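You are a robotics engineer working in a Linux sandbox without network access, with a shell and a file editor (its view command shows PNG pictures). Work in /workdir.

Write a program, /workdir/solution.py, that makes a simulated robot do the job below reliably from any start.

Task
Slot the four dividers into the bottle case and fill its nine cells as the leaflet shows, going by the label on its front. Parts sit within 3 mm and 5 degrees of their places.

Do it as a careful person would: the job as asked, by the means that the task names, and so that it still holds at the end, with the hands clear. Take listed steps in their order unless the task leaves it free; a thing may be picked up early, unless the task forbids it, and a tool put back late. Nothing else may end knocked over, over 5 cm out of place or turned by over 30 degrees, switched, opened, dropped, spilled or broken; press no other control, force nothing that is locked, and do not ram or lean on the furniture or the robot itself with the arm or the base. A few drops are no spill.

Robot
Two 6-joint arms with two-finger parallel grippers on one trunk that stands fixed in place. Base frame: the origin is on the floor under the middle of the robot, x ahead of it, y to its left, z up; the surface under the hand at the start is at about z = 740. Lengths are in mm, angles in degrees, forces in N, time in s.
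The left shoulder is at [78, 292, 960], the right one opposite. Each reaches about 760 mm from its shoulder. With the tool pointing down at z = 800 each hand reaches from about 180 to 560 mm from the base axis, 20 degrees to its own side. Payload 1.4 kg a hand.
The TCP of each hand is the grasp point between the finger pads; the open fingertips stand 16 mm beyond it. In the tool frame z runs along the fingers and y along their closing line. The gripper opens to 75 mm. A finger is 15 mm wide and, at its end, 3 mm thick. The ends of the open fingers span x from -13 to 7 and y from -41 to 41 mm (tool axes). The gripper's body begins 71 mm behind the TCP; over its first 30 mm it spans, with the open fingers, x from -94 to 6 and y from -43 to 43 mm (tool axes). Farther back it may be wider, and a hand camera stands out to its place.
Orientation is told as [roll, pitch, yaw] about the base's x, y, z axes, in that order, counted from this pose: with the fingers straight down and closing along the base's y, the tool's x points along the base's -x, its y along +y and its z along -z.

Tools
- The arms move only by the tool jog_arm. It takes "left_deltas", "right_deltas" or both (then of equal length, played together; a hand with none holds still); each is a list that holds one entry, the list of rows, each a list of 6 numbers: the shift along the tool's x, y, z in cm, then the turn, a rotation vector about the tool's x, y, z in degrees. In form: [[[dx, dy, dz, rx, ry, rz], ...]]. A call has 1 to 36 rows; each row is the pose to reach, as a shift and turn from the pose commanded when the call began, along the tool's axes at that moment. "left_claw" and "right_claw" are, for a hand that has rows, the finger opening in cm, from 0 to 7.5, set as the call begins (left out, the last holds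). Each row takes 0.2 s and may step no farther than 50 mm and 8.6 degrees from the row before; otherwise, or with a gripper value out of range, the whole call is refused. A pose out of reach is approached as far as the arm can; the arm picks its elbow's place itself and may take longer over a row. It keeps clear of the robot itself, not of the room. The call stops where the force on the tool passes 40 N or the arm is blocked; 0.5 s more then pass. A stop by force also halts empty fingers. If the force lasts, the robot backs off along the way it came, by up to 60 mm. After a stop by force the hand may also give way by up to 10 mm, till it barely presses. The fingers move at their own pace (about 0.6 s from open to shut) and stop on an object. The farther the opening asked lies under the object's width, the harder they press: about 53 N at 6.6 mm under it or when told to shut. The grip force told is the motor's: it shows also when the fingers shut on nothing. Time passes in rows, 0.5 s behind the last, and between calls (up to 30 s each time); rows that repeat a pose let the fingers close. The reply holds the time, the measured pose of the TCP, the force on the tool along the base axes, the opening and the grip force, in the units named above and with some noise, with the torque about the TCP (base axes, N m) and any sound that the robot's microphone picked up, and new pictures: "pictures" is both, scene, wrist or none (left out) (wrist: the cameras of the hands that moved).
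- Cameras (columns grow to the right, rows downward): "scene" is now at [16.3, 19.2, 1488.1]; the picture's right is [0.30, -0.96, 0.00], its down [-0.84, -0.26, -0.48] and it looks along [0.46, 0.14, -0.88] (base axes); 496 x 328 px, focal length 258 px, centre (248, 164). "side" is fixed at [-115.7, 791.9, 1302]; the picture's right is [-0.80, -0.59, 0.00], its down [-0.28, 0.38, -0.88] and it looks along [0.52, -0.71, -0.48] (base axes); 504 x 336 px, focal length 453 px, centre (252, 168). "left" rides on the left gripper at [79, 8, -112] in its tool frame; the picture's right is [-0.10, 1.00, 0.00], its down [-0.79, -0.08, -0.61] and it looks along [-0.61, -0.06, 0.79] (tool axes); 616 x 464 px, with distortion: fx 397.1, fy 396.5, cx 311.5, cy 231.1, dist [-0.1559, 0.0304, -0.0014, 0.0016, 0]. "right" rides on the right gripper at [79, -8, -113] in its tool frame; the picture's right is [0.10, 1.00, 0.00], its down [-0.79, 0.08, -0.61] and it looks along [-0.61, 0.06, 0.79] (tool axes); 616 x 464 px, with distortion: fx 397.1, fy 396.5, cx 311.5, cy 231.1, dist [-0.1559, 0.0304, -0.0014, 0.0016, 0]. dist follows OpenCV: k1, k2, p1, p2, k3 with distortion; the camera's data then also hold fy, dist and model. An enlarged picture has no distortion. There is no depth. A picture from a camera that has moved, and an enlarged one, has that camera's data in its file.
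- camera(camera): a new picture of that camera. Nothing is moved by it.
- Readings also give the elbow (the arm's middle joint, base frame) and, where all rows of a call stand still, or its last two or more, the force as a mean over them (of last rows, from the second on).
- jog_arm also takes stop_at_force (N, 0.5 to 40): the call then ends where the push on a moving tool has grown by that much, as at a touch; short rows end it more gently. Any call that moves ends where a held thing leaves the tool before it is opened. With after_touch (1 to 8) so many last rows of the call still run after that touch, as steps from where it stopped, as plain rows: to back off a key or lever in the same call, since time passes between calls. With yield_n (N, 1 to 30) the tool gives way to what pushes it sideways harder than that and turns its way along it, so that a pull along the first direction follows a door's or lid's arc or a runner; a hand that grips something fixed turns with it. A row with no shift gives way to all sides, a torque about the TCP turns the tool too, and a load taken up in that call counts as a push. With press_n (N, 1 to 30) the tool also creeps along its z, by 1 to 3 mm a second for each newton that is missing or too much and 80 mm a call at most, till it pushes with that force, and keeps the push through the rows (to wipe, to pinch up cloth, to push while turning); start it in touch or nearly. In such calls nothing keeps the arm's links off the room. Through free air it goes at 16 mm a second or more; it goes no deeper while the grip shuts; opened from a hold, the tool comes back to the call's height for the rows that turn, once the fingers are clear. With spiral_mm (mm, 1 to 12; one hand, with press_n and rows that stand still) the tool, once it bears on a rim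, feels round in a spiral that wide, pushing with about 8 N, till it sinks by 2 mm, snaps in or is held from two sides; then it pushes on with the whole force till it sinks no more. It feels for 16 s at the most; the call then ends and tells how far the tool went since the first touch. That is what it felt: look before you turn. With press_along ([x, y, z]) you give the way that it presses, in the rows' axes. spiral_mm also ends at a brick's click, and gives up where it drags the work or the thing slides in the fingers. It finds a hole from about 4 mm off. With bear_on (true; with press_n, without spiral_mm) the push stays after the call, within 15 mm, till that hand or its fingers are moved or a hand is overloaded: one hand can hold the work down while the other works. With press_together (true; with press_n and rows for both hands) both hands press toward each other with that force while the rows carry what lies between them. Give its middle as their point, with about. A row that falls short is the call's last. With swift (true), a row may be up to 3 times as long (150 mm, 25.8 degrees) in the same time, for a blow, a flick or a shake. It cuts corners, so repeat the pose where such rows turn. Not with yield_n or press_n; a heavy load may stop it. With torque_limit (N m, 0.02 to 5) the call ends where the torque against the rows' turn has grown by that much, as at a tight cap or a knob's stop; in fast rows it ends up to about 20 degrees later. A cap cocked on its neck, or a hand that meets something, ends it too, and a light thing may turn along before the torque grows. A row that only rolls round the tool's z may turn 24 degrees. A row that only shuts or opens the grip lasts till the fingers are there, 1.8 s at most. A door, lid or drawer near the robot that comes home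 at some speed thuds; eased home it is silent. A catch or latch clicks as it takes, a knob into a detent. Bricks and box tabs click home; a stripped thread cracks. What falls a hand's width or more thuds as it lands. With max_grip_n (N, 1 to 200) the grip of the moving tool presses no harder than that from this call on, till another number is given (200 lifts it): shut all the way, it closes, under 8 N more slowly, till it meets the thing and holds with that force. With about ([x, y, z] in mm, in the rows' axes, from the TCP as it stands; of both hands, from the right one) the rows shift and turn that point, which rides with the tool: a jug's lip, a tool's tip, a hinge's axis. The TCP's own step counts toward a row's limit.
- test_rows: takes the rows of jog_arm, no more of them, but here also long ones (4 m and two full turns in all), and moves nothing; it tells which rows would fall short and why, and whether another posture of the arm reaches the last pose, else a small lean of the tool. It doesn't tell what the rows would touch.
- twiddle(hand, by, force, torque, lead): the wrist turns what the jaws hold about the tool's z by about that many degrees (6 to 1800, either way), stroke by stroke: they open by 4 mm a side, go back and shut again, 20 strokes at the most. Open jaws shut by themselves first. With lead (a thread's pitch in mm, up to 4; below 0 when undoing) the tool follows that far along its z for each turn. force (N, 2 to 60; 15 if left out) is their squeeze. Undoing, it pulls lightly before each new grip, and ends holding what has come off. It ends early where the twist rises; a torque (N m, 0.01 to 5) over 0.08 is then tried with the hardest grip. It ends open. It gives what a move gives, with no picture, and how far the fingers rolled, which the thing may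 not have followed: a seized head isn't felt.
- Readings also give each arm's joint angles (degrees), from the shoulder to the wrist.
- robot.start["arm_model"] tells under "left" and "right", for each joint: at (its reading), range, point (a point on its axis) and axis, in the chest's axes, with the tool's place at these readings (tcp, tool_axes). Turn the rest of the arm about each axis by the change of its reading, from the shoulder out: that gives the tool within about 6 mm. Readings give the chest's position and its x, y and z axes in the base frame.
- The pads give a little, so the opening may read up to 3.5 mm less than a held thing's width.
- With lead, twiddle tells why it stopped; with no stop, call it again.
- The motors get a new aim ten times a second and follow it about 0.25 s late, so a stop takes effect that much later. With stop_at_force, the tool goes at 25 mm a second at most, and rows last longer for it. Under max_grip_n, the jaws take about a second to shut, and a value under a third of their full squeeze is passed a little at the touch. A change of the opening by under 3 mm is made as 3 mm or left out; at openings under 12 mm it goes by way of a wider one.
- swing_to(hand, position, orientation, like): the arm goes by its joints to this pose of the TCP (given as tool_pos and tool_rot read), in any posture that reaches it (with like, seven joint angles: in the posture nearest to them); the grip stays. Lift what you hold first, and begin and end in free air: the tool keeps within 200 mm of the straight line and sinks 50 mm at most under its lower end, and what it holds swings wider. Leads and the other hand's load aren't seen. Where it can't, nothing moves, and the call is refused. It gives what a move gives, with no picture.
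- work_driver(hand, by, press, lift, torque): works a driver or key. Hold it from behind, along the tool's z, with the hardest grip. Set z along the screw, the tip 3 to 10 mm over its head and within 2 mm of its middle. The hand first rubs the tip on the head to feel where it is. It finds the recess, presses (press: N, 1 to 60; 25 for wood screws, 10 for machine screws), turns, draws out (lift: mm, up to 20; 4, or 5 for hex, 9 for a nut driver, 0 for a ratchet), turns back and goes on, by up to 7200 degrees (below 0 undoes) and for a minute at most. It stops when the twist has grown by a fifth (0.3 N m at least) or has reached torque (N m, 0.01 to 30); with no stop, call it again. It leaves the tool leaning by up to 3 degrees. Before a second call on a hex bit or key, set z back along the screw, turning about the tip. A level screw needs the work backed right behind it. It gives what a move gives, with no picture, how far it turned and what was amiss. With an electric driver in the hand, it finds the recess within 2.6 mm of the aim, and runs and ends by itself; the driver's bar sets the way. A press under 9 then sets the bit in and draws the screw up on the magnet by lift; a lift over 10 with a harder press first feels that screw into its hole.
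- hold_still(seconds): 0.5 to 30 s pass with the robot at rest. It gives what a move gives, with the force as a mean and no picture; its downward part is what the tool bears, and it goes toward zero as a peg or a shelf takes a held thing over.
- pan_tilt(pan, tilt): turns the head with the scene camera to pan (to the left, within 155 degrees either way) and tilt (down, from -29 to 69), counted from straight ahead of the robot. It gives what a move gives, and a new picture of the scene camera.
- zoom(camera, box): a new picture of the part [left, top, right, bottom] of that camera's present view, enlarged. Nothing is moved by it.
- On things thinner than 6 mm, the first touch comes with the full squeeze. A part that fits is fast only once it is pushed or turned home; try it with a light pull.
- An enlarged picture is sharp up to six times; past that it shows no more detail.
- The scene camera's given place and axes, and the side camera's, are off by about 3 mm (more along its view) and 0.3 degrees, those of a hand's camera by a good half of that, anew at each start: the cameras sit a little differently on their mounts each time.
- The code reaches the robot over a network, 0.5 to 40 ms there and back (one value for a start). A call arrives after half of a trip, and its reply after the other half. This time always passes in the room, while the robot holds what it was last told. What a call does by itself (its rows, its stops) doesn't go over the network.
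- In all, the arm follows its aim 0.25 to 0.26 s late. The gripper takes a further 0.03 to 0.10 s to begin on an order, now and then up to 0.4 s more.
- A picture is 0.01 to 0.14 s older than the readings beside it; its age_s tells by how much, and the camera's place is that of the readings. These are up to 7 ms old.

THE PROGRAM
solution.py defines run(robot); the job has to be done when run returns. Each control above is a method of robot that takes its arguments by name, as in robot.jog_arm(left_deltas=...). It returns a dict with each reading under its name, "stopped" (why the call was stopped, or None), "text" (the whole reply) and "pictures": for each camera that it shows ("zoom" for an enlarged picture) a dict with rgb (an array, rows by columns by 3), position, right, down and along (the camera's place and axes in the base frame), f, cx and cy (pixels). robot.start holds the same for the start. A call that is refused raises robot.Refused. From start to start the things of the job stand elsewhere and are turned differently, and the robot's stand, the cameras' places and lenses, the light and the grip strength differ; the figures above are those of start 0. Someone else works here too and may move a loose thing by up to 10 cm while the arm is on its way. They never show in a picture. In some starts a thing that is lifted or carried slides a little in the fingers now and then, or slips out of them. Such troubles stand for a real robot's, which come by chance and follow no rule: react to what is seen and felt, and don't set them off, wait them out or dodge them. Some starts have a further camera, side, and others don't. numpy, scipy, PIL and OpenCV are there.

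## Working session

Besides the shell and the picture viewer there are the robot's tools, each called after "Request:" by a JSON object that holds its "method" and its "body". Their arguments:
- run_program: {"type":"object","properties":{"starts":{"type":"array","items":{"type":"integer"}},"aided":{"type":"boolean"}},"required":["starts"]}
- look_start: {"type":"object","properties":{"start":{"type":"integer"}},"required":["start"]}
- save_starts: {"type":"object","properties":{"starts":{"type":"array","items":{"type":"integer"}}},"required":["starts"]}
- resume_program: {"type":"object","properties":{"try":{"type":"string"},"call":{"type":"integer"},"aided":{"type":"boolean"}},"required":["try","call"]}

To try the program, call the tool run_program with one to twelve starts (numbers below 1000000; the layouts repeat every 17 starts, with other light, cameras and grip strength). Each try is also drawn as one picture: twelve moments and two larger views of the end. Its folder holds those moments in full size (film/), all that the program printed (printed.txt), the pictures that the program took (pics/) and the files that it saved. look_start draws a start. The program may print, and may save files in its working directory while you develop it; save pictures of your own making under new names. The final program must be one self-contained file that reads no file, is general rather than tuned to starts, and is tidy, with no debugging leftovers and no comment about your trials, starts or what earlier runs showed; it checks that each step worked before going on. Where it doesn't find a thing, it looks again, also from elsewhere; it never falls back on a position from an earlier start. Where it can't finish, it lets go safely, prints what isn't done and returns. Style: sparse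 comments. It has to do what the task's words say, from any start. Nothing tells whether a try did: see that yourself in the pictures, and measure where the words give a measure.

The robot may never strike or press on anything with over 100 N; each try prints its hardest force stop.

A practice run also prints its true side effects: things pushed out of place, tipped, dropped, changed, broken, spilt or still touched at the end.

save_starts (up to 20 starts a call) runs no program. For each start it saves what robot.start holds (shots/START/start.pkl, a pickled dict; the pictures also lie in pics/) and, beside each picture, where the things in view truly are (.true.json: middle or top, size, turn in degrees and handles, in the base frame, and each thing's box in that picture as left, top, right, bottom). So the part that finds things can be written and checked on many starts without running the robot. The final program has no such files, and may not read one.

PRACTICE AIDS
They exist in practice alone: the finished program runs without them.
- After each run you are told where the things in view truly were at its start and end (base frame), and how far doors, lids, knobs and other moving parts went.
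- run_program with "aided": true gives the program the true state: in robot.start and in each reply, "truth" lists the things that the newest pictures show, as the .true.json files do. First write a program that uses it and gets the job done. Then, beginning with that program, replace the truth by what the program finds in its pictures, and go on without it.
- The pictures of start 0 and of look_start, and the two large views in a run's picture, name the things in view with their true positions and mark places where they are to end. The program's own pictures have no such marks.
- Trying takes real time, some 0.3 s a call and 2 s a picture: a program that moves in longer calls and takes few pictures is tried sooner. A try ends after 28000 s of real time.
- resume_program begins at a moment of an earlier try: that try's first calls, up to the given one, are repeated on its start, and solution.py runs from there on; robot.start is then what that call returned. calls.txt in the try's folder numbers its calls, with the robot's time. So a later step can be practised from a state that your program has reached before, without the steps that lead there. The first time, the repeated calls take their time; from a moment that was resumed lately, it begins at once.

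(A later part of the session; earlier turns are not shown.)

```bash
cd /workdir && cat lib/c_things.py lib/d_world.py
```

```text
# Things. Each has its origin in the middle of its underside.

def edge(a, b, side, kind, count):
    """Rows of point, tangent, the side that has more of the feature, and that feature."""
    a, b = np.array(a, float), np.array(b, float)
    points = a + (np.arange(count)[:, None] + 0.5) / count * (b - a)
    return np.hstack([points, np.tile([*(b - a) / norm(b - a), *side, *kind], (count, 1))])


def placed(T, edges):
    R = T[:3, :3].T
    return np.hstack([apply(T, edges[:, :3]), edges[:, 3:6] @ R, edges[:, 6:9] @ R, edges[:, 9:]])


def seen_from(T, eye):
    return (eye - origin(T)) @ T[:3, :3]


def pinch(lowest, tilts):
    """Tool poses over the origin, with the lowest corner of the fingers at that height."""
    a = np.radians(tilts)
    return shift(0, 0, lowest + 10 * np.cos(a) + np.where(a > 0, 6.5, -10) * np.sin(a)) @ aim(0, tilts) @ shift(0, 0, -6)


def straddle(lowest, tilts):
    """The same, but with the middle of the fingers' breadth over the origin."""
    return shift((tilts - 45) / 5, 0, 0) @ pinch(lowest, tilts)


class Thing:
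    """Each kind gives its solids, its edges, its stances on the table and the grips on it."""
    turns = np.eye(4)[None]    # those that leave its shape the same

    def __init__(self, world, colour=None):
        self.world, self.colour = world, colour
        self.slot = world.allot()
        self.parent = self.nominal = self.last = None
        self.dragged = np.zeros(3)

    def __str__(self):
        return ' '.join(filter(None, [self.colour, type(self).__name__.lower()]))

    @property
    def known(self):
        return self.nominal is not None and (not isinstance(self.parent, Thing) or self.parent.known)

    def pose(self, x=None):
        x = self.world.x if x is None else x
        T = self.nominal @ motion(x[..., self.slot])
        return T if self.parent is None else self.parent.pose(x) @ T

    def put(self, T, spread, parent=None):
        self.parent = parent
        self.nominal = T if parent is None else inv(parent.pose()) @ T
        self.world.reset(self.slot, spread)

    def heading(self, at_first):
        return at_first if self.last is None else bearing(self.last[:3, 0])

    def lose(self):
        if self.known:
            self.last = self.pose()
        self.parent = self.nominal = None

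    def sliding(self, mm, degrees=0, T=None):
        """The spread of a thing that may have slid and turned on the table."""
        T = self.pose() if T is None else T
        middle = apply(T, np.array([[0, 0, self.height / 2]]))[0]
        return covariance([mm, mm, 0.02, 0.01, 0.01, degrees], inv(T) @ shift(*middle))

    @property
    def hull(self):
        return self.solids

    def parts(self):
        return [t for t in self.world.things if t.parent is self and t.nominal is not None]

    def vacant(self, seats):
        return [T for T in seats if all(norm(origin(T - part.nominal)) > 10 for part in self.parts())]


class Case(Thing):
    """The label is on the side toward -y."""
    half, height, wall, inside, rim, floor, groove = 79.5, 86.0, 76.0, 70.75, 82.0, 4.0, 24.1
    sides = turn(Z, np.arange(4) * 90)
    solids = np.vstack([block(inside, half, -half, half, 0, rim) @ sides,
                        block(wall, half, -half, half, 0, height) @ sides])
    hull = np.array([block(-half, half, -half, half, 0, height)])
    footprint = grid(np.linspace(-half, half, 9), np.linspace(-half, half, 9), [3])
    grips = chain(sides, shift([-47, 0, 47], 75, 0), turn(Z, [0, 180]), straddle(62, np.arange(0, 31, 10)))
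    depth, thickness, opening, convincing = rim - floor, 8.75, 30, 70

    def stances(self):
        paint = None if self.parts() else (0, 0.6, 0)
        return [(turn(Z, self.heading(0) + np.arange(-45, 45, 3)), grid((-40, 40), (-40, 40), [43]), paint)]

    def edges(self, eye):
        w, h, i, rows = self.half, self.height, self.inside, []
        for T in self.sides:
            e, side = seen_from(T, eye), []
            if e[0] > w:
                side.append(edge((w, -75, 0), (w, 75, 0), (0, 0, 1), WARM, 20))
            side.append(edge((w, -75, h), (w, 75, h), (-1, 0, 0), LIGHT if e[0] > w else WARM, 20))
            if (e[0] > w) != (e[1] > w):
                side.append(edge((w, w, 5), (w, w, 80), (-1, -1, 0), WARM, 10))
            for c in (-48, 0, 48):
                side.append(edge((i, c - 16, self.rim), (i, c + 16, self.rim), (1, 0, 0), LIGHT, 5))
                if e[0] < 0:
                    side.append(edge((i, c - 16, self.floor), (i, c + 16, self.floor), (-1, 0, 0), LIGHT, 3))
            if e[0] < 30 and not self.parts():
                for y, d in grid((-self.groove, self.groove), (-1, 1)):
                    if d * (e[1] - y) > 0:
                        side.append(edge((i, y + 2.1 * d, 10), (i, y + 2.1 * d, 72), (0, d, 0), LIGHT, 8))
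            rows.append(placed(T, np.vstack(side)))
        return np.vstack(rows)


class Divider(Thing):
    half, height = 75.0, 78.0
    solids = np.array([block(-half, half, -1.5, 1.5, 0, height)])
    balls = grid(np.linspace(-half, half, 11), [0], (0, 26, 52, height), [1.5])
    turns = turn(Z, [0, 180])
    grips = straddle(height - 21, np.arange(0, 41, 5))
    play = covariance([0.7, 0.4, 0.3, 1.2, 0.1, 0.2])
    thickness, opening, brink, tolerance = 3, 26, 7, 1.2

    def edges(self, eye):
        w, h, brown = self.half, self.height, self.colour == 'brown'
        s, count = np.copysign(1.5, eye[1]), 6 if norm(eye) > 250 else 12
        rows = [edge((-66, s, 0), (66, s, 0), (0, 0, 1), ANY, 14)]
        for c in (-50, 0, 50):
            rows.append(edge((c - 18, s, h), (c + 18, s, h), (0, -s, 0), LIGHT, count))
            rows.append(edge((c - 18, -s, h), (c + 18, -s, h), (0, s, 0), (0.7, 0.7, 0) if brown else LIGHT, count))
        for d in (-1, 1):
            y = -s if d * eye[0] > w else s
            rows.append(edge((d * w, y, 10), (d * w, y, h - 6), (-d, 0, 0), ANY, 10))
            if d * eye[0] < w:
                x, z = (w, h - 3) if d * eye[0] + eye[2] > w + h else (w - 3, h)
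                rows.append(edge((d * x, -0.6, z), (d * x, 0.6, z), (-d, 0, -1), (0.7, 0.7, 0), 3))
        return np.vstack(rows)


class Rack(Thing):
    """The dividers stand along x, in two rails."""
    height, base = 28.0, 6.0
    slots = shift(0, np.array([-75, -25, 25, 75]), base)
    solids = np.array([block(-70, 70, -95, 95, 0, base),
                       block(-63, -47, -95, 95, 0, height), block(47, 63, -95, 95, 0, height)])
    footprint = grid(np.linspace(-75, 75, 9), np.linspace(-95, 95, 11), [3])
    grips = chain(shift(*grid((-55, 55), (-50, 0, 50), [0]).T), turn(Z, [90, -90]), straddle(11, np.arange(0, 31, 10)))
    depth, thickness, opening, convincing = height - base, 16, 36, 40

    def stances(self):
        return [(turn(Z, self.heading(-90) + np.arange(-90, 90, 4)), grid((-30, 30), (-30, 30), [15]), (0, 1.5, 0))]

    def edges(self, eye):
        rows = []
        for k, (a, b) in enumerate([(70, 95), (95, 70)] * 2):
            T = turn(Z, 90 * k)
            z = 0 if seen_from(T, eye)[0] > a else self.base
            rows.append(placed(T, edge((a, 4 - b, z), (a, b - 4, z), (-1, 0, 1), WARM, 16)))
        for part in self.parts():
            rows.append(placed(part.nominal, part.edges(seen_from(part.nominal, eye))))
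        return np.vstack(rows)


class Bottle(Thing):
    radius, height, cap, neck, shoulder, heel = 21.0, 137.0, 12.25, 115.7, 103.0, 3.5
    solids = np.array([prism(0, shoulder, radius, radius), prism(shoulder, neck, radius, cap),
                       prism(neck, height, cap, cap)])
    turns = turn(Z, np.arange(0, 360, 10))
    balls = np.vstack([turns[::3, :, 0] * radius, grid([0], [0], np.linspace(radius, 100, 6), [radius])])
    footprint = turns[::3, :3, 0] * radius
    grips = pinch(neck + 2.5, np.r_[-65, -50, 0:60:5, 60:91:10])
    play = covariance([1.3, 1.3, 0.3, 0.2, 0.2, 0])
    thickness, opening, brink, tolerance, convincing = 24, 44, 4.5, 0.9, 22

    def stances(self):
        lying = turn(Z, np.arange(0, 360, 8)) @ shift(-95, 0, self.radius) @ turn(Y, 90)
        paint = (0, 0.3, 0) if self.colour == 'orange' else HUES[self.colour]
        return [([np.eye(4)], grid([0], [0], (100, 112)), paint),
                (lying, grid([0], [0], [self.radius]), paint)]

    def edges(self, eye):
        hue, rows = HUES[self.colour], []
        away = max(norm(eye[:2]), self.radius + 1)
        flanks = [(self.radius, 3, 18, hue, 3), (self.radius, 18, 68, ANY, 8), (self.radius, 68, 100, hue, 9),
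                  (self.cap, self.neck + 3, self.height - 2, ANY if eye[2] - self.height > away else hue, 6)]
        for r, z0, z1, kind, count in flanks:
            for d in (-1, 1):
                T = turn(Z, d * np.degrees(np.arccos(r / away)))
                rows.append(placed(T, edge((r, 0, z0), (r, 0, z1), (-1, 0, 0), kind, count)))
        for a in range(-170, 180, 20):
            T, ring = turn(Z, a), []
            facing = away * np.cos(np.radians(a))
            if (facing > self.cap) != (eye[2] > self.height):
                ring.append((self.cap, self.height, -1, -1, hue))
            elif facing > self.cap:
                ring.append((self.cap, self.height, -1, 1, ANY))
            if facing > self.cap and eye[2] > self.height:
                ring.append((self.cap, self.neck, 1, -1, LIGHT))
            if (facing > self.radius) == (eye[2] > 0):
                ring.append((self.radius, self.heel, -1, 1, hue))
            rows += [placed(T, edge((r, -1, z), (r, 1, z), (dr, 0, dz), kind, 1)) for r, z, dr, dz, kind in ring]
        return placed(turn(Z, bearing(eye)), np.vstack(rows))


class Leaflet(Thing):
    """Its origin is the middle of the sheet's lower edge; it leans back toward +y."""
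    height, half, lean = 297.0, 210.0, 27.0
    solids = np.array([block(-half, half, 0, 40, -20, height) @ turn(X, lean)])
    convincing, paper = 20, (1, 0.7, 0)

    def stances(self):
        return [(turn(Z, np.arange(-120, -59, 2)), grid([6], (-10, 10), [10]), self.paper)]

    def edges(self, eye):
        w, paper = self.half, self.paper
        rows = [edge((-w, 0, 0), (w, 0, 0), (0, 0, 1), paper, 40)]
        rows += [edge((d * w, 0, 0), (d * w, 0, 200), (-d, 0, 0), paper, 20) for d in (-1, 1)]
        return placed(turn(X, -self.lean), np.vstack(rows))


# Estimation

GROUND = np.array([block(-500, 1500, -1500, 1500, 0, TABLE)])
PLATE = np.array([block(-200, 160, -435, 435, 600, 855)])


class World:
    """An extended Kalman filter over the places of the things and the errors of the robot."""

    def __init__(self):
        self.x, self.P = np.zeros(0), np.zeros((0, 0))
        self.things, self.arms = [], []
        self.random = np.random.default_rng(0)
        self.jitter = self.allot()

    def allot(self):
        self.x, self.P = np.pad(self.x, (0, 6)), np.pad(self.P, (0, 6))
        return slice(len(self.x) - 6, len(self.x))

    def add(self, kind, colour=None):
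        self.things.append(kind(self, colour))
        return self.things[-1]

    def reset(self, slot, spread):
        self.fade(slot, 0, spread)

    def fade(self, slot, keep, spread):
        self.x[slot] *= keep
        self.P[slot] *= keep
        self.P[:, slot] *= keep
        self.P[slot, slot] += (1 - keep ** 2) * spread

    def view(self, picture, pose):
        self.reset(self.jitter, covariance([0.1] * 3 + [0.04 if 'dist' in picture else 0.005] * 3))
        return View(picture, lambda x: pose(x) @ motion(x[..., self.jitter]))

    def solids(self, things, x=None):
        known = [t.solids @ inv(t.pose(x)) for t in things if t.known]
        return np.concatenate(known + [np.zeros((0, 14, 4))])

    def visible(self, view, thing, points, x, alone=False):
        """Which of the thing's points show in the picture; alone, only its own body hides any."""
        camera, points = view.pose(x), apply(thing.pose(x), points)
        own = [thing] + (thing.parts() if isinstance(thing, Rack) else [])
        solids = grown(self.solids(own, x), -1.2)
        if alone:
            return ~hidden(solids, points, origin(camera))
        others = grown(self.solids([t for t in self.things if t not in own], x), 1.0)
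        solids = np.concatenate([solids, others, PLATE] + [grown(arm.solids(x), 2.0) for arm in self.arms])
        return view.contains(view.project(apply(inv(camera), points))) & ~hidden(solids, points, origin(camera))

    def outline(self, view, thing, x, alone=False):
        edges = thing.edges(seen_from(thing.pose(x), origin(view.pose(x))))
        return edges[self.visible(view, thing, edges[:, :3], x, alone)]

    def linearise(self, view, thing, x):
        steps = x + 1e-3 * np.eye(len(x) + 1, len(x), -1)
        T = inv(view.pose(steps)) @ thing.pose(steps)
        return T[0], twist(inv(T[0]) @ T[1:]).T / 1e-3

    def search(self, view, thing, P):
        """A coarse search among the states that the filter finds likely."""
        edges = self.outline(view, thing, self.x)
        if len(edges) < 10:
            return self.x
        edges = edges[::1 + len(edges) // 130]
        T, A = self.linearise(view, thing, self.x)
        n, J = view.trace(T, edges)[1], sensitivity(view, T, edges)
        variances, axes = np.linalg.eigh(A @ P @ A.T + 1e-8 * np.eye(6))
        L = P @ A.T @ axes / np.sqrt(variances)
        _, pixels, directions = np.linalg.svd(J @ A @ L / np.sqrt(len(J)), full_matrices=False)
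        L = L @ directions.T
        best, radius = np.zeros((1, 6)), pixels[0]
        count = int(np.clip(60 * np.prod(np.maximum(pixels / 2, 1)), 300, 5000))
        while radius > 0.7:
            noise = self.random.normal(size=(count, 6)) * np.minimum(1.2, 1.2 * radius / (pixels + 1e-9))
            z = np.vstack([best, np.resize(best, noise.shape) + noise])
            states = self.x + z @ L.T
            uv = view.project(apply(inv(view.pose(states)) @ thing.pose(states), edges[:, :3]))
            blur = 4 if radius > 10 else 2 if radius > 3 else 1
            score = view.strength(uv, n, edges[:, 9:], blur).mean(1) - 0.003 * (z * z).sum(1)
            best, radius, count = z[np.argsort(-score)[:20]], radius / 2, min(count, 800)
        return self.x + L @ best[0]

    def fit(self, view, thing, spread=0):
        """How many edge points agree and how many should show, and the state that follows."""
        P = self.P.copy()
        P[thing.slot, thing.slot] += spread
        x = self.search(view, thing, P)
        for radius in (4, 3, 2, 2):
            edges = self.outline(view, thing, x)
            if len(edges) < 10:
                return 0, 0, self.x, P
            T, A = self.linearise(view, thing, x)
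            offset, found = view.match(*view.trace(T, edges), edges[:, 9:], radius)
            J, S, before = sensitivity(view, T, edges), A @ P @ A.T, A @ (self.x - x)
            rest = offset
            for _ in range(4):
                w = found / (1 + (4 * rest / radius) ** 2) / 0.7 ** 2
                # Blur may move all edges in or out alike.
                B = (J - w @ J / (w.sum() + 0.2 ** -2)).T * w
                K = inv(np.eye(6) + B @ J @ S)
                pull = K @ B @ (offset - J @ before)
                rest = offset - J @ (before + S @ pull)
            x = self.x + P @ A.T @ pull
        agree = found & (abs(rest) < 1.0)
        P = P - P @ A.T @ K @ B @ J @ A @ P
        return agree.sum(), len(agree), x, (P + P.T) / 2

    def observe(self, view, thing, *spreads):
        """Updates the filter if the thing shows within one of the spreads; None if it is out of sight.
        A wider spread has to give a clearly better fit."""
        best, state = 0.5, None
        for k, spread in enumerate(spreads or [0]):
            agreeing, shown, x, P = self.fit(view, thing, spread)
            if shown < 24 and k == 0:
                return None
            share = agreeing / max(shown, 24) - 0.08 * k
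            if share > best:
                best, state = share, (x, P)
            if best > 0.7:
                break
        if state:
            self.x, self.P = state
        return bool(state)

    def absent(self, view, thing, spread):
        agreeing, shown = self.fit(view, thing, spread)[:2]
        return shown >= 30 and agreeing < 0.35 * shown

    def colours(self, view, points):
        """The features at these points, counted from those of the table, which fills most of a picture."""
        uv = view.project(apply(inv(view.pose(self.x)), points))
        ground = np.median(view.features[::8, ::8], (0, 1))
        return (sample(view.features, uv) - ground) * view.contains(uv, 0)[..., None]

    def scan(self, view, thing, attitudes, core, paint):
        """Poses on the table that suit the picture, best first: where the core's points show the
        paint or, with no paint, near the thing's last place."""
        spots = grid(np.arange(140, 800, 4), np.arange(-560, 660, 4), [TABLE])
        if paint is None:
            spots = spots[norm(spots - origin(thing.last), axis=1) < 150]
        else:
            for point in core:
                spots = spots[self.colours(view, spots + point) @ paint > 0.2]
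        spots = spots[~hidden(self.solids(self.things), spots + core[-1], origin(view.pose(self.x)))]
        to_camera, scores, poses = inv(view.pose(self.x)), [], []
        cells = (spots[:, :2] // 150) @ [100, 1]
        for cell in np.unique(cells):
            group = spots[cells == cell]
            middle = group.mean(0)
            for attitude in attitudes:
                T = shift(*middle) @ attitude
                thing.put(T, 0)
                edges = self.outline(view, thing, self.x, alone=True)
                edges = edges[::1 + len(edges) // 90]
                uv = view.project(apply(to_camera, apply(T, edges[:, :3]) + (group - middle)[:, None]))
                blur = 1 if norm(origin(to_camera @ T)) > view.focal[0] else 2
                score = view.strength(uv, view.trace(to_camera @ T, edges)[1], edges[:, 9:], blur).mean(1)
                keep = np.argsort(-score)[:80]
                scores += list(score[keep])
                poses += list(shift(*group[keep].T) @ attitude)
        thing.nominal = None
        return [poses[i] for i in np.argsort(scores)[::-1]]

    def find(self, view, thing):
        """Seeks a thing anywhere on the table."""
        thing.nominal = None
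        others = np.vstack([PLATE] + [t.hull @ inv(t.pose()) for t in self.things if t.known])
        best, most = None, thing.convincing
        for attitudes, core, paint in thing.stances():
            tried = []
            for T in self.scan(view, thing, attitudes, core, paint):
                axis = apply(T, np.linspace(0.1, 0.9, 5)[:, None] * [0, 0, thing.height])
                if any(norm(axis - other) < 25 for other in tried) or distance(others, axis).min() < 12:
                    continue
                tried.append(axis)
                thing.put(T, thing.sliding(2, 3, T))
                agreeing, shown = self.fit(view, thing)[:2]
                if agreeing ** 2 > most * shown:
                    best, most = T, agreeing ** 2 / shown
                if len(tried) == 8:
                    break
            if most > 2 * thing.convincing:
                break
        if best is not None:
            thing.put(best, thing.sliding(4, 4, best))
        if best is None or not self.observe(view, thing):
            thing.nominal = None
        return thing.known


def sensitivity(view, T, edges):
    """How far each edge point moves along its normal for a twist of the thing."""
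    uv, n = view.trace(T, edges)
    moved = view.project(apply(T @ motion(1e-3 * np.eye(6)), edges[:, :3]))
    return ((moved - uv) * n).sum(2).T / 1e-3
```

```bash
cd /workdir && cat lib/e_arm.py lib/f_plan.py
```

```text
# Arms

class Trouble(Exception):
    """A step has not worked."""


TIP = DOWN @ shift(44, 0, 166.3)
LIMITS = np.array([[-148, -88, 2, -88, 2, -118], [173, 118, 175, 88, 178, 118]])
LEVERS = np.array([7, 7, 5.5, 4.5, 4, 2.5])             # about how far a degree moves the hand
FRICTION = np.array([0.3, 1.3, 0.7, 0.55, 0.5, 0.55])   # how far a joint trails its command
SAG = np.array([0, 0.45, 0.35, 0.4, 0, 0])              # and how far it gives under a bottle
# A finger along the tool's z: the x of its slanted back, and its thickness.
FINGER = np.array([(16, -9, 3), (8, -13, 3), (0, -19, 3.5), (-9, -26, 5), (-19, -34, 8),
                   (-32, -45, 13), (-47, -62, 23), (-63, -85, 25)])


def links(side, q):
    """The frames of shoulder, elbow, wrist pivot, wrist and tool."""
    q = np.moveaxis(q, -1, 0)
    shoulder = shift(60, 300 * side, 960) @ turn(Z, -side * q[0]) @ shift(20, 0, 0)
    elbow = shoulder @ turn(Y, q[1]) @ shift(0, 0, 264)
    pivot = elbow @ turn(Y, q[2] - 90) @ shift(245, 0, 60)
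    wrist = pivot @ turn(Y, q[3] - 90) @ shift(0, 0, -74)
    return np.stack([shoulder, elbow, pivot, wrist, wrist @ turn(X, side * (q[4] - 90)) @ turn(Z, side * q[5]) @ TIP])


def joints(side, T):
    """The joint angles for a tool pose; out of reach, the elbow comes out straight."""
    wrist = shift(-60, -300 * side, -960) @ T @ inv(TIP)
    heading = bearing(origin(wrist))
    M = turn(Z, -heading) @ wrist
    pitch = np.arctan2(M[..., 0, 2], M[..., 2, 2])
    r, z = M[..., 0, 3] - 20 + 74 * np.sin(pitch), M[..., 2, 3] + 74 * np.cos(pitch)
    upper, fore = 264, np.hypot(245, 60)
    bend = np.arccos(np.clip((r * r + z * z - upper ** 2 - fore ** 2) / (2 * upper * fore), -1, 1))
    q1 = np.arctan2(r, z) - np.arctan2(fore * np.sin(bend), upper + fore * np.cos(bend))
    q2 = bend + np.arctan2(60, 245)
    q4 = np.pi / 2 - side * np.arcsin(np.clip(M[..., 1, 2], -1, 1))
    q5 = side * np.arctan2(M[..., 1, 0], M[..., 1, 1])
    return np.degrees(np.stack([-side * np.radians(heading), q1, q2, pitch + np.pi - q1 - q2, q4, q5], -1))


def strides(side, path):
    """The length of each step along joint angles; 1 mm counts like the turn that a row allows with it."""
    tools = links(side, path)[-1]
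    steps = twist(inv(tools[:-1]) @ tools[1:])
    return np.max([norm(steps[:, :3], axis=1), 5.9 * norm(steps[:, 3:], axis=1),
                   0.5 * norm(np.diff(path, axis=0) * LEVERS, axis=1)], 0)


def refined(side, path, longest):
    counts = np.ceil(strides(side, path) / longest + 1e-9).astype(int)
    return np.vstack([path[:1]] + [np.linspace(a, b, n + 1)[1:] for a, b, n in zip(path, path[1:], counts)])


def reading_pose(position, angles):
    return shift(*position) @ turn(Z, angles[2]) @ turn(Y, angles[1]) @ turn(X, angles[0]) @ DOWN


class Arm:
    """Joint angles are those of the motors; poses are where the tool truly is."""

    def __init__(self, robot, world, name):
        self.robot, self.world, self.name = robot, world, name
        self.side = 1 if name == 'left' else -1
        self.foot = shift(60, 300 * self.side, 920)
        self.offsets, self.base, self.backlash, self.lens, self.drift = (world.allot() for _ in range(5))
        self.forget()
        world.arms.append(self)
        self.slack = np.zeros(6)
        self.q = self.load = None
        self.read(robot.start)
        self.commanded = self.q
        self.synchronised = False
        self.lags = [np.array([-FRICTION, FRICTION]) - sag for sag in (0, SAG)]
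        self.mount = inv(self.reading) @ camera_pose(robot.start['pictures'][name])

    def forget(self):
        """Starts anew on the errors of the arm."""
        for slot, sigmas in ((self.offsets, [0.6, 0.6, 0.6, 4, 2.5, 2.5]), (self.base, [18, 18, 14, 0.6, 0.6, 0.4]),
                             (self.backlash, [0.1] * 6), (self.lens, [1.5, 1.5, 2, 0.25, 0.25, 0.25]),
                             (self.drift, [0.05] * 6)):
            self.world.reset(slot, covariance(sigmas))
        self.world.x[self.backlash] = 0.1
        self.sightings = 0

    def read(self, reply):
        self.width = reply[self.name + '_gripper_width']
        self.update(reading_pose(reply[self.name + '_tool_pos'], reply[self.name + '_tool_rot']))

    def update(self, reading):
        before, self.reading, self.q = self.q, reading, joints(self.side, reading)
        if before is not None:
            keep = np.exp(-norm((self.q - before) * LEVERS) / 250)
            self.world.fade(self.drift, keep, np.eye(6) * 0.05 ** 2)

    def errors(self, x):
        return x[..., self.offsets] + x[..., self.drift] - x[..., self.backlash] * self.slack

    def footing(self, x):
        return self.foot @ motion(x[..., self.base]) @ inv(self.foot)

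    def frames(self, q, x=None):
        x = self.world.x if x is None else x
        return self.footing(x) @ links(self.side, q + self.errors(x))

    def pose(self, x=None):
        return self.frames(self.q, x)[-1]

    def camera(self, x):
        return self.pose(x) @ self.mount @ motion(x[..., self.lens])

    def solve(self, T):
        x = self.world.x
        return joints(self.side, inv(self.footing(x)) @ T) - self.errors(x)

    def freedom(self, q):
        """Degrees to spare at the joint limits and before the elbow is straight."""
        true = q + self.errors(self.world.x)
        motors, stops = (np.minimum(a - LIMITS[0], LIMITS[1] - a).min(-1) for a in (q, true))
        return np.minimum(np.minimum(motors - 1.2, stops + 1), (np.minimum(q, true)[..., 2] - 19) / 5)

    def within(self, q):
        """The nearest joint angles that leave some freedom."""
        errors = self.errors(self.world.x)
        q = np.clip(q, LIMITS[0] + 4 - np.minimum(errors, 0), LIMITS[1] - 4 - np.maximum(errors, 0))
        return np.maximum(q, [-180, -180, 35, -180, -180, -180])

    def solids(self, x=None):
        frames = self.frames(self.q, x)
        shoulder, elbow, pivot, wrist, _ = origin(frames)
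        inner = self.width / 2
        fingers = [solid([(1, 0, 0, -7), (-1, 0, 0.9, -24), (0, 0, 1, -16), (0, 0, -1, -71), (0, -d, 0, inner),
                          (0, d, 0.3, -inner - 8), (0, d, 0, -inner - 25)]) for d in (-1, 1)]
        hand = fingers + [block(-94, 7, -52, 52, -101, -62), prism(-166, -101, 33, 33) @ shift(44, 0, 0),
                          rod(np.array([-20, 0, -135]), apply(self.mount, np.array([[0, 0, -24]]))[0], 8),
                          block(-15, 15, -15, 15, -32, -12) @ inv(self.mount)]
        housings = [block(-45, 80, -40, 40, -110, 45) @ inv(frames[3] @ shift(0, 0, 74)), block(-48, 50, -55, 55, -45, 90) @ inv(frames[1])]
        return np.vstack([np.array(hand) @ inv(frames[-1]), housings,
                          [rod(wrist, pivot, 42), rod(pivot, elbow, 48), rod(elbow, shoulder, 50)]])

    def balls(self, width):
        """Centres and radii, in the tool's frame, that outline the hand."""
        rows = [(x, d * (width / 2 + y), z, 0) for z, back, thick in FINGER
                for x in (back, back / 2 + 3, 6.5) for y in (0, thick) for d in (-1, 1)]
        rows += [(x, y, -84, 19) for x in (-77, -44, -11) for y in (-34, 0, 34)]
        rows += [(-44, 0, -130, 35), (-44, 0, -166, 40), (10, 0, -132, 10), (35, 0, -130, 10), (60, 0, -128, 10)]
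        return np.array(rows + [(*apply(self.mount, np.array([[0, 0, -14]]))[0], 21)])

    def synchronise(self):
        """Makes the commanded pose a known one: the present one."""
        roll, pitch, yaw = Rotation.from_matrix((self.reading @ DOWN)[:3, :3]).as_euler('xyz', degrees=True)
        self.commanded = self.q
        self.read(self.robot.swing_to(hand=self.name, position=origin(self.reading).tolist(),
                                      orientation=[float(roll), float(pitch), float(yaw)]))
        self.synchronised = True

    def jog(self, commands, width=None):
        rows = twist(inv(links(self.side, self.commanded)[-1]) @ links(self.side, commands)[-1])
        order = {self.name + '_deltas': [(rows / [10, 10, 10, 1, 1, 1]).tolist()]}
        if width is not None:
            order[self.name + '_claw'] = width / 10
        reply = self.robot.jog_arm(**order)
        before = self.q
        self.read(reply)
        self.slack = np.clip(self.slack + (self.q - before) / 0.15, -1, 1)
        self.commanded = commands[-1]
        if reply['stopped']:
            self.commanded, self.synchronised = self.q, False
            raise Trouble(reply['stopped'])
        if self.load and not self.holds(self.load):
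            raise Trouble('the %s has left the hand' % self.load)

    def follow(self, path, speed=200, free=True):
        """Runs along joint angles, leading each joint by its lag, which a free move measures anew."""
        if not self.synchronised:
            self.synchronise()
        path = refined(self.side, np.vstack([self.q, path]), 20)
        way = np.r_[0, np.cumsum(strides(self.side, path) + 1e-6)]
        beats = np.arange(int(way[-1] / (0.2 * speed)) + 4) + 0.5
        done = np.r_[0, np.cumsum(np.minimum(np.minimum(beats, beats[::-1]), 3))]
        rows = np.transpose([np.interp(done / done[-1] * way[-1], way, column) for column in path.T])

        # The shoulder's friction grows with the reach.
        lag, scales = self.lags[isinstance(self.load, Bottle)], np.ones_like(rows)
        scales[:, 1] = 0.15 + norm(origin(links(self.side, rows)[3] - self.foot)[:, :2], axis=1) / 470
        lead, sense, commands = self.commanded - self.q, np.zeros(6, int), [self.commanded]
        for i in range(1, len(rows)):
            change = rows[min(i + 3, len(rows) - 1)] - rows[i - 1]
            sense = np.where(abs(change) > 0.025, np.sign(change), sense).astype(int)
            wanted = np.where(sense, scales[i] * lag[(sense + 1) // 2, range(6)], lead)
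            lead = lead + np.clip(wanted - lead, -1.5, 1.5)
            commands.append(rows[i] + lead)
        commands = refined(self.side, np.array(commands + commands[-1:]), 47)[1:]
        for part in np.array_split(commands, (len(commands) - 1) // 36 + 1):
            self.jog(part)
        turned = abs(rows[-1] - rows[0]) > 0.5
        self.slack = np.where(turned, sense, self.slack)
        for j in np.flatnonzero(sense * free):
            k = (sense[j] + 1) // 2
            news = 0.5 * np.clip((self.commanded[j] - self.q[j]) / scales[-1, j] - lag[k, j], -1, 1)
            lag[k, j] += news
            lag[1 - k, j] += 0.3 * news * turned[j]

    def line(self, T, speed=60, free=True):
        start = self.pose()
        d = twist(inv(start) @ T)
        path = self.solve(start @ motion(np.linspace(0.1, 1, 10)[:, None] * d))
        if self.freedom(path[-1]) < -0.3:
            raise Trouble('the %s arm cannot reach that far' % self.name)
        self.follow(path, speed, free)

    def reach(self, T, tolerance, speed):
        for _ in range(3):
            self.line(T, speed)
            miss = norm(origin(self.pose() - T))
            if miss < tolerance:
                break
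        return miss

    def grip(self, width):
        if not self.synchronised:
            self.synchronise()
        if width == 0 or abs(width - self.width) > 2:
            self.jog(np.tile(self.commanded, (6, 1)), width)

    def look(self):
        picture = self.robot.camera(camera=self.name)['pictures'][self.name]
        self.update(camera_pose(picture) @ inv(self.mount))
        return self.world.view(picture, self.camera)

    def holds(self, thing):
        return max(thing.thickness - 5, 0.7) < self.width < thing.thickness + 3

    def held(self):
        return inv(self.pose()) @ self.load.pose()

    def outline(self):
        """Balls for the hand and its load."""
        balls = [self.balls(self.width)]
        if self.load:
            balls.append(np.hstack([apply(self.held(), self.load.balls[:, :3]), self.load.balls[:, 3:]]))
        return np.vstack(balls)


# Routes

HEAD = np.array([16.0, 0, 1488])
BLANKET = np.array([block(160, 1500, -1500, 1500, 0, TABLE + 140)])    # whatever may have been moved
POSTS = np.array([prism(800, 1250, 55, 55) @ shift(-x, -y, 0) for x, y in ((65, 300), (65, -300), (-40, 0))])


def clearance(arm, q, solids, balls):
    """How far the hand, with what rides on it, and the wrist stay from the solids."""
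    frames = arm.frames(q)
    hand = distance(np.vstack([solids, POSTS]), apply(frames[-1], balls[:, :3])) - balls[:, 3]
    elbow, pivot = origin(frames[1]), origin(frames[2])
    forearm = distance(solids, np.stack([pivot, (2 * pivot + elbow) / 3, (pivot + 2 * elbow) / 3], -2)) - 46
    return np.minimum(hand.min(-1), forearm.min(-1))


def overhead(arm, q, solids, balls):
    """The nearest joint angles, higher up or drawn in, that keep well clear of the solids."""
    T = arm.frames(q)[-1]
    inward = turn(Z, bearing(origin(arm.foot) - origin(T)))
    up, back, tilt = grid(np.arange(0, 260, 15), np.arange(0, 200, 20), (0, 12, 25)).T
    moved = shift(*origin(T)) @ inward @ shift(back, 0, up) @ turn(Y, tilt) @ inv(inward) @ shift(*-origin(T)) @ T
    options = np.vstack([q, arm.within(arm.solve(moved))])
    cost = norm((options - q) * LEVERS, axis=1) + np.r_[0, back + 4 * tilt]
    return options[(cost + 100 * np.maximum(20 - clearance(arm, options, solids, balls), 0)).argmin()]


def route(arm, start, goal, solids, balls):
    """Corners of a clear way in joint space, from a lazily checked roadmap; wide berths first."""
    def apart(a, b):
        return norm((a - b) * LEVERS, axis=-1)

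    ends = np.array([start, goal])
    room = clearance(arm, ends, solids, balls)
    freedom = min(arm.freedom(ends).min(), 1) - 0.1

    def clear(q, berth):
        wanted = np.minimum(berth, (room - 2 + 0.1 * apart(q[:, None], ends)).min(1))
        return (clearance(arm, q, solids, balls) > wanted) & (arm.freedom(q) > freedom)

    random = arm.world.random
    for berth, count in ((30, 300), (18, 600), (11, 1200)):
        along = np.clip(random.uniform(-0.4, 1.4, (count, 1)), 0, 1)
        size = random.choice([15, 35, 70, 120], (count, 1))
        nodes = start + along * (goal - start) + random.normal(size=(count, 6)) * size / LEVERS * [1, 1, 1, 1, 0.5, 0.5]
        nodes = np.vstack([ends, nodes[clear(nodes, berth + 3)][:300]])
        cost = apart(nodes[:, None], nodes) + 60
        checked = set()
        for _ in range(count // 2):
            before = dijkstra(cost, indices=0, return_predecessors=True)[1]
            way = [1]
            while way[0] > 0:
                way.insert(0, before[way[0]])
            if way[0] < 0:
                break
            for a, b in zip(way, way[1:]):
                steps = np.linspace(nodes[a], nodes[b], int(cost[a, b] / 10))
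                if (a, b) not in checked and not (clear(steps[::4], berth).all() and clear(steps, berth).all()):
                    cost[a, b] = cost[b, a] = np.inf
                    cost[a] *= 1.01
                    cost[:, b] *= 1.01
                    break
                checked.add((a, b))
            else:
                return nodes[way[1:]]
    return None


# Plans

Place = namedtuple('Place', 'kind colour pose')
Pick = namedtuple('Pick', 'cost arm thing grip place')    # with no place, the bottle is set down on the way


def seat(x, y, yaw=0):
    return shift(x * Case.groove, y * Case.groove, Case.floor) @ turn(Z, yaw)


# The leaflet's steps; its rows run from the back of the case to the label.
CELLS = [['green', 'orange', 'purple'],
         ['purple', 'green', 'orange'],
         ['orange', 'purple', 'green']]
PLACES = ([Place(Divider, 'brown', seat(0, y)) for y in (1, -1)]
          + [Place(Divider, 'white', seat(x, 0, 90)) for x in (1, -1)]
          + [Place(Bottle, colour, seat(2 * row.index(colour) - 2, 2 - 2 * k))
             for colour in ('green', 'orange', 'purple') for k, row in enumerate(CELLS)])

BACK = 45.0                          # the hand comes in along its fingers from this far
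DETOUR = 8.0                         # the cost of setting a bottle down to grip it anew
HOPELESS = 120.0                     # and that of what is out of reach


def clear_of(holder):
    """How far to lift a thing out of what it stands in."""
    return holder.depth + 12 if holder else 25


class Planner:
    """Weighs grips and spots by the freedom of the joints and the room around the hand."""

    def __init__(self, world, case, rack, leaflet):
        self.world, self.case, self.rack, self.leaflet = world, case, rack, leaflet
        self.bounds = None

    def mark_table(self):
        """The table reaches at least as far as the things on it."""
        feet = np.vstack([apply(t.pose(), t.footprint) for t in self.world.things
                          if t.known and t.parent is None and t is not self.leaflet])
        self.bounds = feet.min(0)[:2] - 1, feet.max(0)[:2] + 1

    def on_table(self, points):
        return ((points[..., :2] > self.bounds[0]) & (points[..., :2] < self.bounds[1])).all(-1)

    def obstacles(self, *ignored):
        solids = [self.world.solids([t for t in self.world.things if t not in ignored]), GROUND, PLATE]
        if self.leaflet.known:
            solids.append([block(origin(self.leaflet.pose())[0] + 150, 1500, -1500, 1500, 0, TABLE + 200)])
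        return np.vstack(solids)

    def rate(self, arm, thing, T, rise, solids=None, grips=None):
        """The cost of each grip in each of the thing's turns, at this pose; inf where it cannot be had."""
        tools = T @ thing.turns @ (thing.grips if grips is None else grips)[:, None]
        q = arm.solve(np.stack([tools, shift(0, 0, rise) @ tools,
                                tools @ shift(0, 0, -BACK / 2), tools @ shift(0, 0, -BACK)]))
        freedom = arm.freedom(q).min(0)
        room = np.where(freedom > 1.5, 30.0, 0)
        if solids is not None:
            room[room > 0] = clearance(arm, q[:, room > 0], solids, arm.balls(thing.opening)).min(0, initial=30)
        cost = (8 / np.maximum(freedom, 1) + 30 / np.maximum(room, 1) + 3 * (1 + tools[..., 2, 2])
                + (q[0, ..., 5] / 80) ** 2 + (q[0, ..., 4] / 40 - 2.25) ** 2)
        return np.where(room > 4, cost, np.inf)

    def rate_place(self, arm, thing, place, solids=None, grips=None, case=None):
        """The same at a place in the case, where a tilted hand sees less."""
        grips = thing.grips if grips is None else grips
        case = self.case.pose() if case is None else case
        tilts = np.degrees(np.arccos(np.clip(-grips[:, 2, 2], -1, 1)))
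        blindness = (np.maximum(tilts - 8, 0) / (8 if place.kind is Bottle else 14)) ** 2
        return self.rate(arm, thing, case @ place.pose, Case.depth + 30, solids, grips) + blindness[:, None]

    def rate_pick(self, arm, thing, *ignored):
        return self.rate(arm, thing, thing.pose(), clear_of(thing.parent), self.obstacles(thing, *ignored))

    def spots(self, bottle):
        """Free spots on the table, spread over it, and the cost of their narrowness."""
        points = grid(np.arange(200, 640, 15), np.arange(-400, 500, 15), [TABLE])
        others = self.world.solids([t for t in self.world.things if t is not bottle])
        room = np.minimum(distance(others, points + [0, 0, 3]), distance(others, points + [0, 0, 80]))
        usable = (room > 45) & self.on_table(points - 21) & self.on_table(points + 21)
        usable &= ~hidden(others, points + [0, 0, 30], HEAD)
        chosen = []
        for i in np.flatnonzero(usable)[np.argsort(-room[usable])]:
            if all(norm(points[i] - points[j]) > 44 for j in chosen):
                chosen.append(i)
        return shift(*points[chosen].T), 100 / np.minimum(room[chosen], 100)

    def onward(self, bottle, spots, places):
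        """From each spot, the cost of the best way into one of the places."""
        best = np.full(len(spots), np.inf)
        for arm in self.world.arms:
            solids = self.obstacles(bottle)
            put = np.min([self.rate_place(arm, bottle, place, solids).min(1) for place in places], 0)
            usable = put < put.min() + 10
            for k, spot in enumerate(spots if usable.any() else []):
                pick = self.rate(arm, bottle, spot, 25, solids, bottle.grips[usable]).min(1)
                best[k] = min(best[k], (pick + put[usable]).min())
        return best

    def stopover(self, arm, bottle, places, grips):
        """For each grip, the cost and the pose of the best spot to set the bottle down."""
        spots, costs = self.spots(bottle)
        costs = costs + np.minimum(self.onward(bottle, spots, places), 100)
        solids = self.obstacles(bottle)
        best, poses = np.full(len(grips), np.inf), np.zeros((len(grips), 4, 4))
        for k in np.argsort(costs):
            if costs[k] > best.max():
                break
            cost = self.rate(arm, bottle, spots[k], 25, solids, grips) + costs[k]
            better = cost.min(1) < best
            best[better], poses[better] = cost.min(1)[better], spots[k] @ bottle.turns[cost.argmin(1)[better]]
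        return best, poses

    def choose(self, things, places):
        """The best pick among these things for these places."""
        picks, starts = [Pick(np.inf, None, None, None, None)], []

        def offer(arm, thing, start, rest, place):
            i, j = np.unravel_index((start + rest[:, None]).argmin(), start.shape)
            picks.append(Pick(start[i, j] + rest[i], arm, thing, thing.turns[j] @ thing.grips[i], place))
            picks.sort(key=lambda pick: pick.cost)

        for arm in self.world.arms:
            ends = [self.rate_place(arm, things[0], place, self.obstacles()).min(1) for place in places]
            for thing in things:
                start = self.rate_pick(arm, thing)
                starts.append((start.min(), arm, thing, start))
                for place, end in zip(places, ends):
                    offer(arm, thing, start, end, place)
        for least, arm, thing, start in sorted(starts, key=lambda entry: entry[0]):
            if isinstance(thing, Bottle) and least + DETOUR + 10 < picks[0].cost:
                usable = np.isfinite(start.min(1))
                rest = np.full(len(usable), np.inf)
                rest[usable] = self.stopover(arm, thing, places, thing.grips[usable])[0]
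                offer(arm, thing, start, rest + DETOUR, None)
                if picks[0].cost < 60:
                    break
        return picks[0]

    def blockers(self, things, others):
        """Those of the others without which one of the things could be gripped."""
        return [other for other in others if any(np.isfinite(self.rate_pick(arm, thing, other)).any()
                                                 for arm in self.world.arms for thing in things)]

    def case_effort(self, places, T):
        """The cost of all these places with the case at this pose; dividers come from the rack's side."""
        samples = {type(t): t for t in self.world.things}
        nearest = min(self.world.arms, key=lambda arm: norm(origin(arm.foot) - origin(self.rack.pose())))
        return sum(min(HOPELESS, *(self.rate_place(arm, samples[place.kind], place, case=T).min()
                             for arm in (self.world.arms if place.kind is Bottle else [nearest])))
                   for place in places)

    def rack_effort(self, places, T):
        """The cost of the dividers that are left, with the rack at this pose."""
        total = 0
        for divider in self.rack.parts():
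            costs = [self.rate(arm, divider, T @ divider.nominal, clear_of(self.rack)).min(1)
                     + self.rate_place(arm, divider, place, self.obstacles()).min(1)
                     for arm in self.world.arms for place in places if place.colour == divider.colour]
            total += np.min(costs, initial=HOPELESS)
        return total

    def drag(self, thing, effort, gain):
        """The arm, the grip and the goal for sliding a thing to where the effort is less by that gain."""
        T = thing.pose()
        others = self.world.solids([t for t in self.world.things if t is not thing and t.parent is not thing])
        room = min(12, distance(others, apply(T, thing.footprint)).min() - 1)

        def total(goal):
            away = norm(origin(goal - T) + thing.dragged)
            return effort(goal) + away / 15 + (away > 45) * (12 + away / 10)

        steps = chain(turn(Z, np.arange(0, 360, 20)), shift([20, 30, 40, 60, 80, 110, 150], 0, 0))
        goals = [shift(*origin(step)) @ T for step in steps] + [shift(*-thing.dragged) @ T]
        options = []
        for goal in goals:
            swept = apply(np.linspace(T, goal, 6), thing.footprint)
            if distance(others, swept).min() > room and self.on_table(swept[-1]).mean() > 0.8:
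                options.append((total(goal), goal))
        limit = total(T) - gain
        for cost, goal in sorted(options, key=lambda option: option[0]):
            if cost > limit:
                break
            grips = []
            for arm in self.world.arms:
                costs = (self.rate(arm, thing, T, 0, self.obstacles(thing))
                         + self.rate(arm, thing, goal, 0, self.obstacles(thing, *thing.parts())))
                grips.append((costs.min(), arm, thing.grips[costs.argmin()]))
            cost, arm, grip = min(grips, key=lambda entry: entry[0])
            if cost < np.inf:
                return arm, grip, goal
        return None
```

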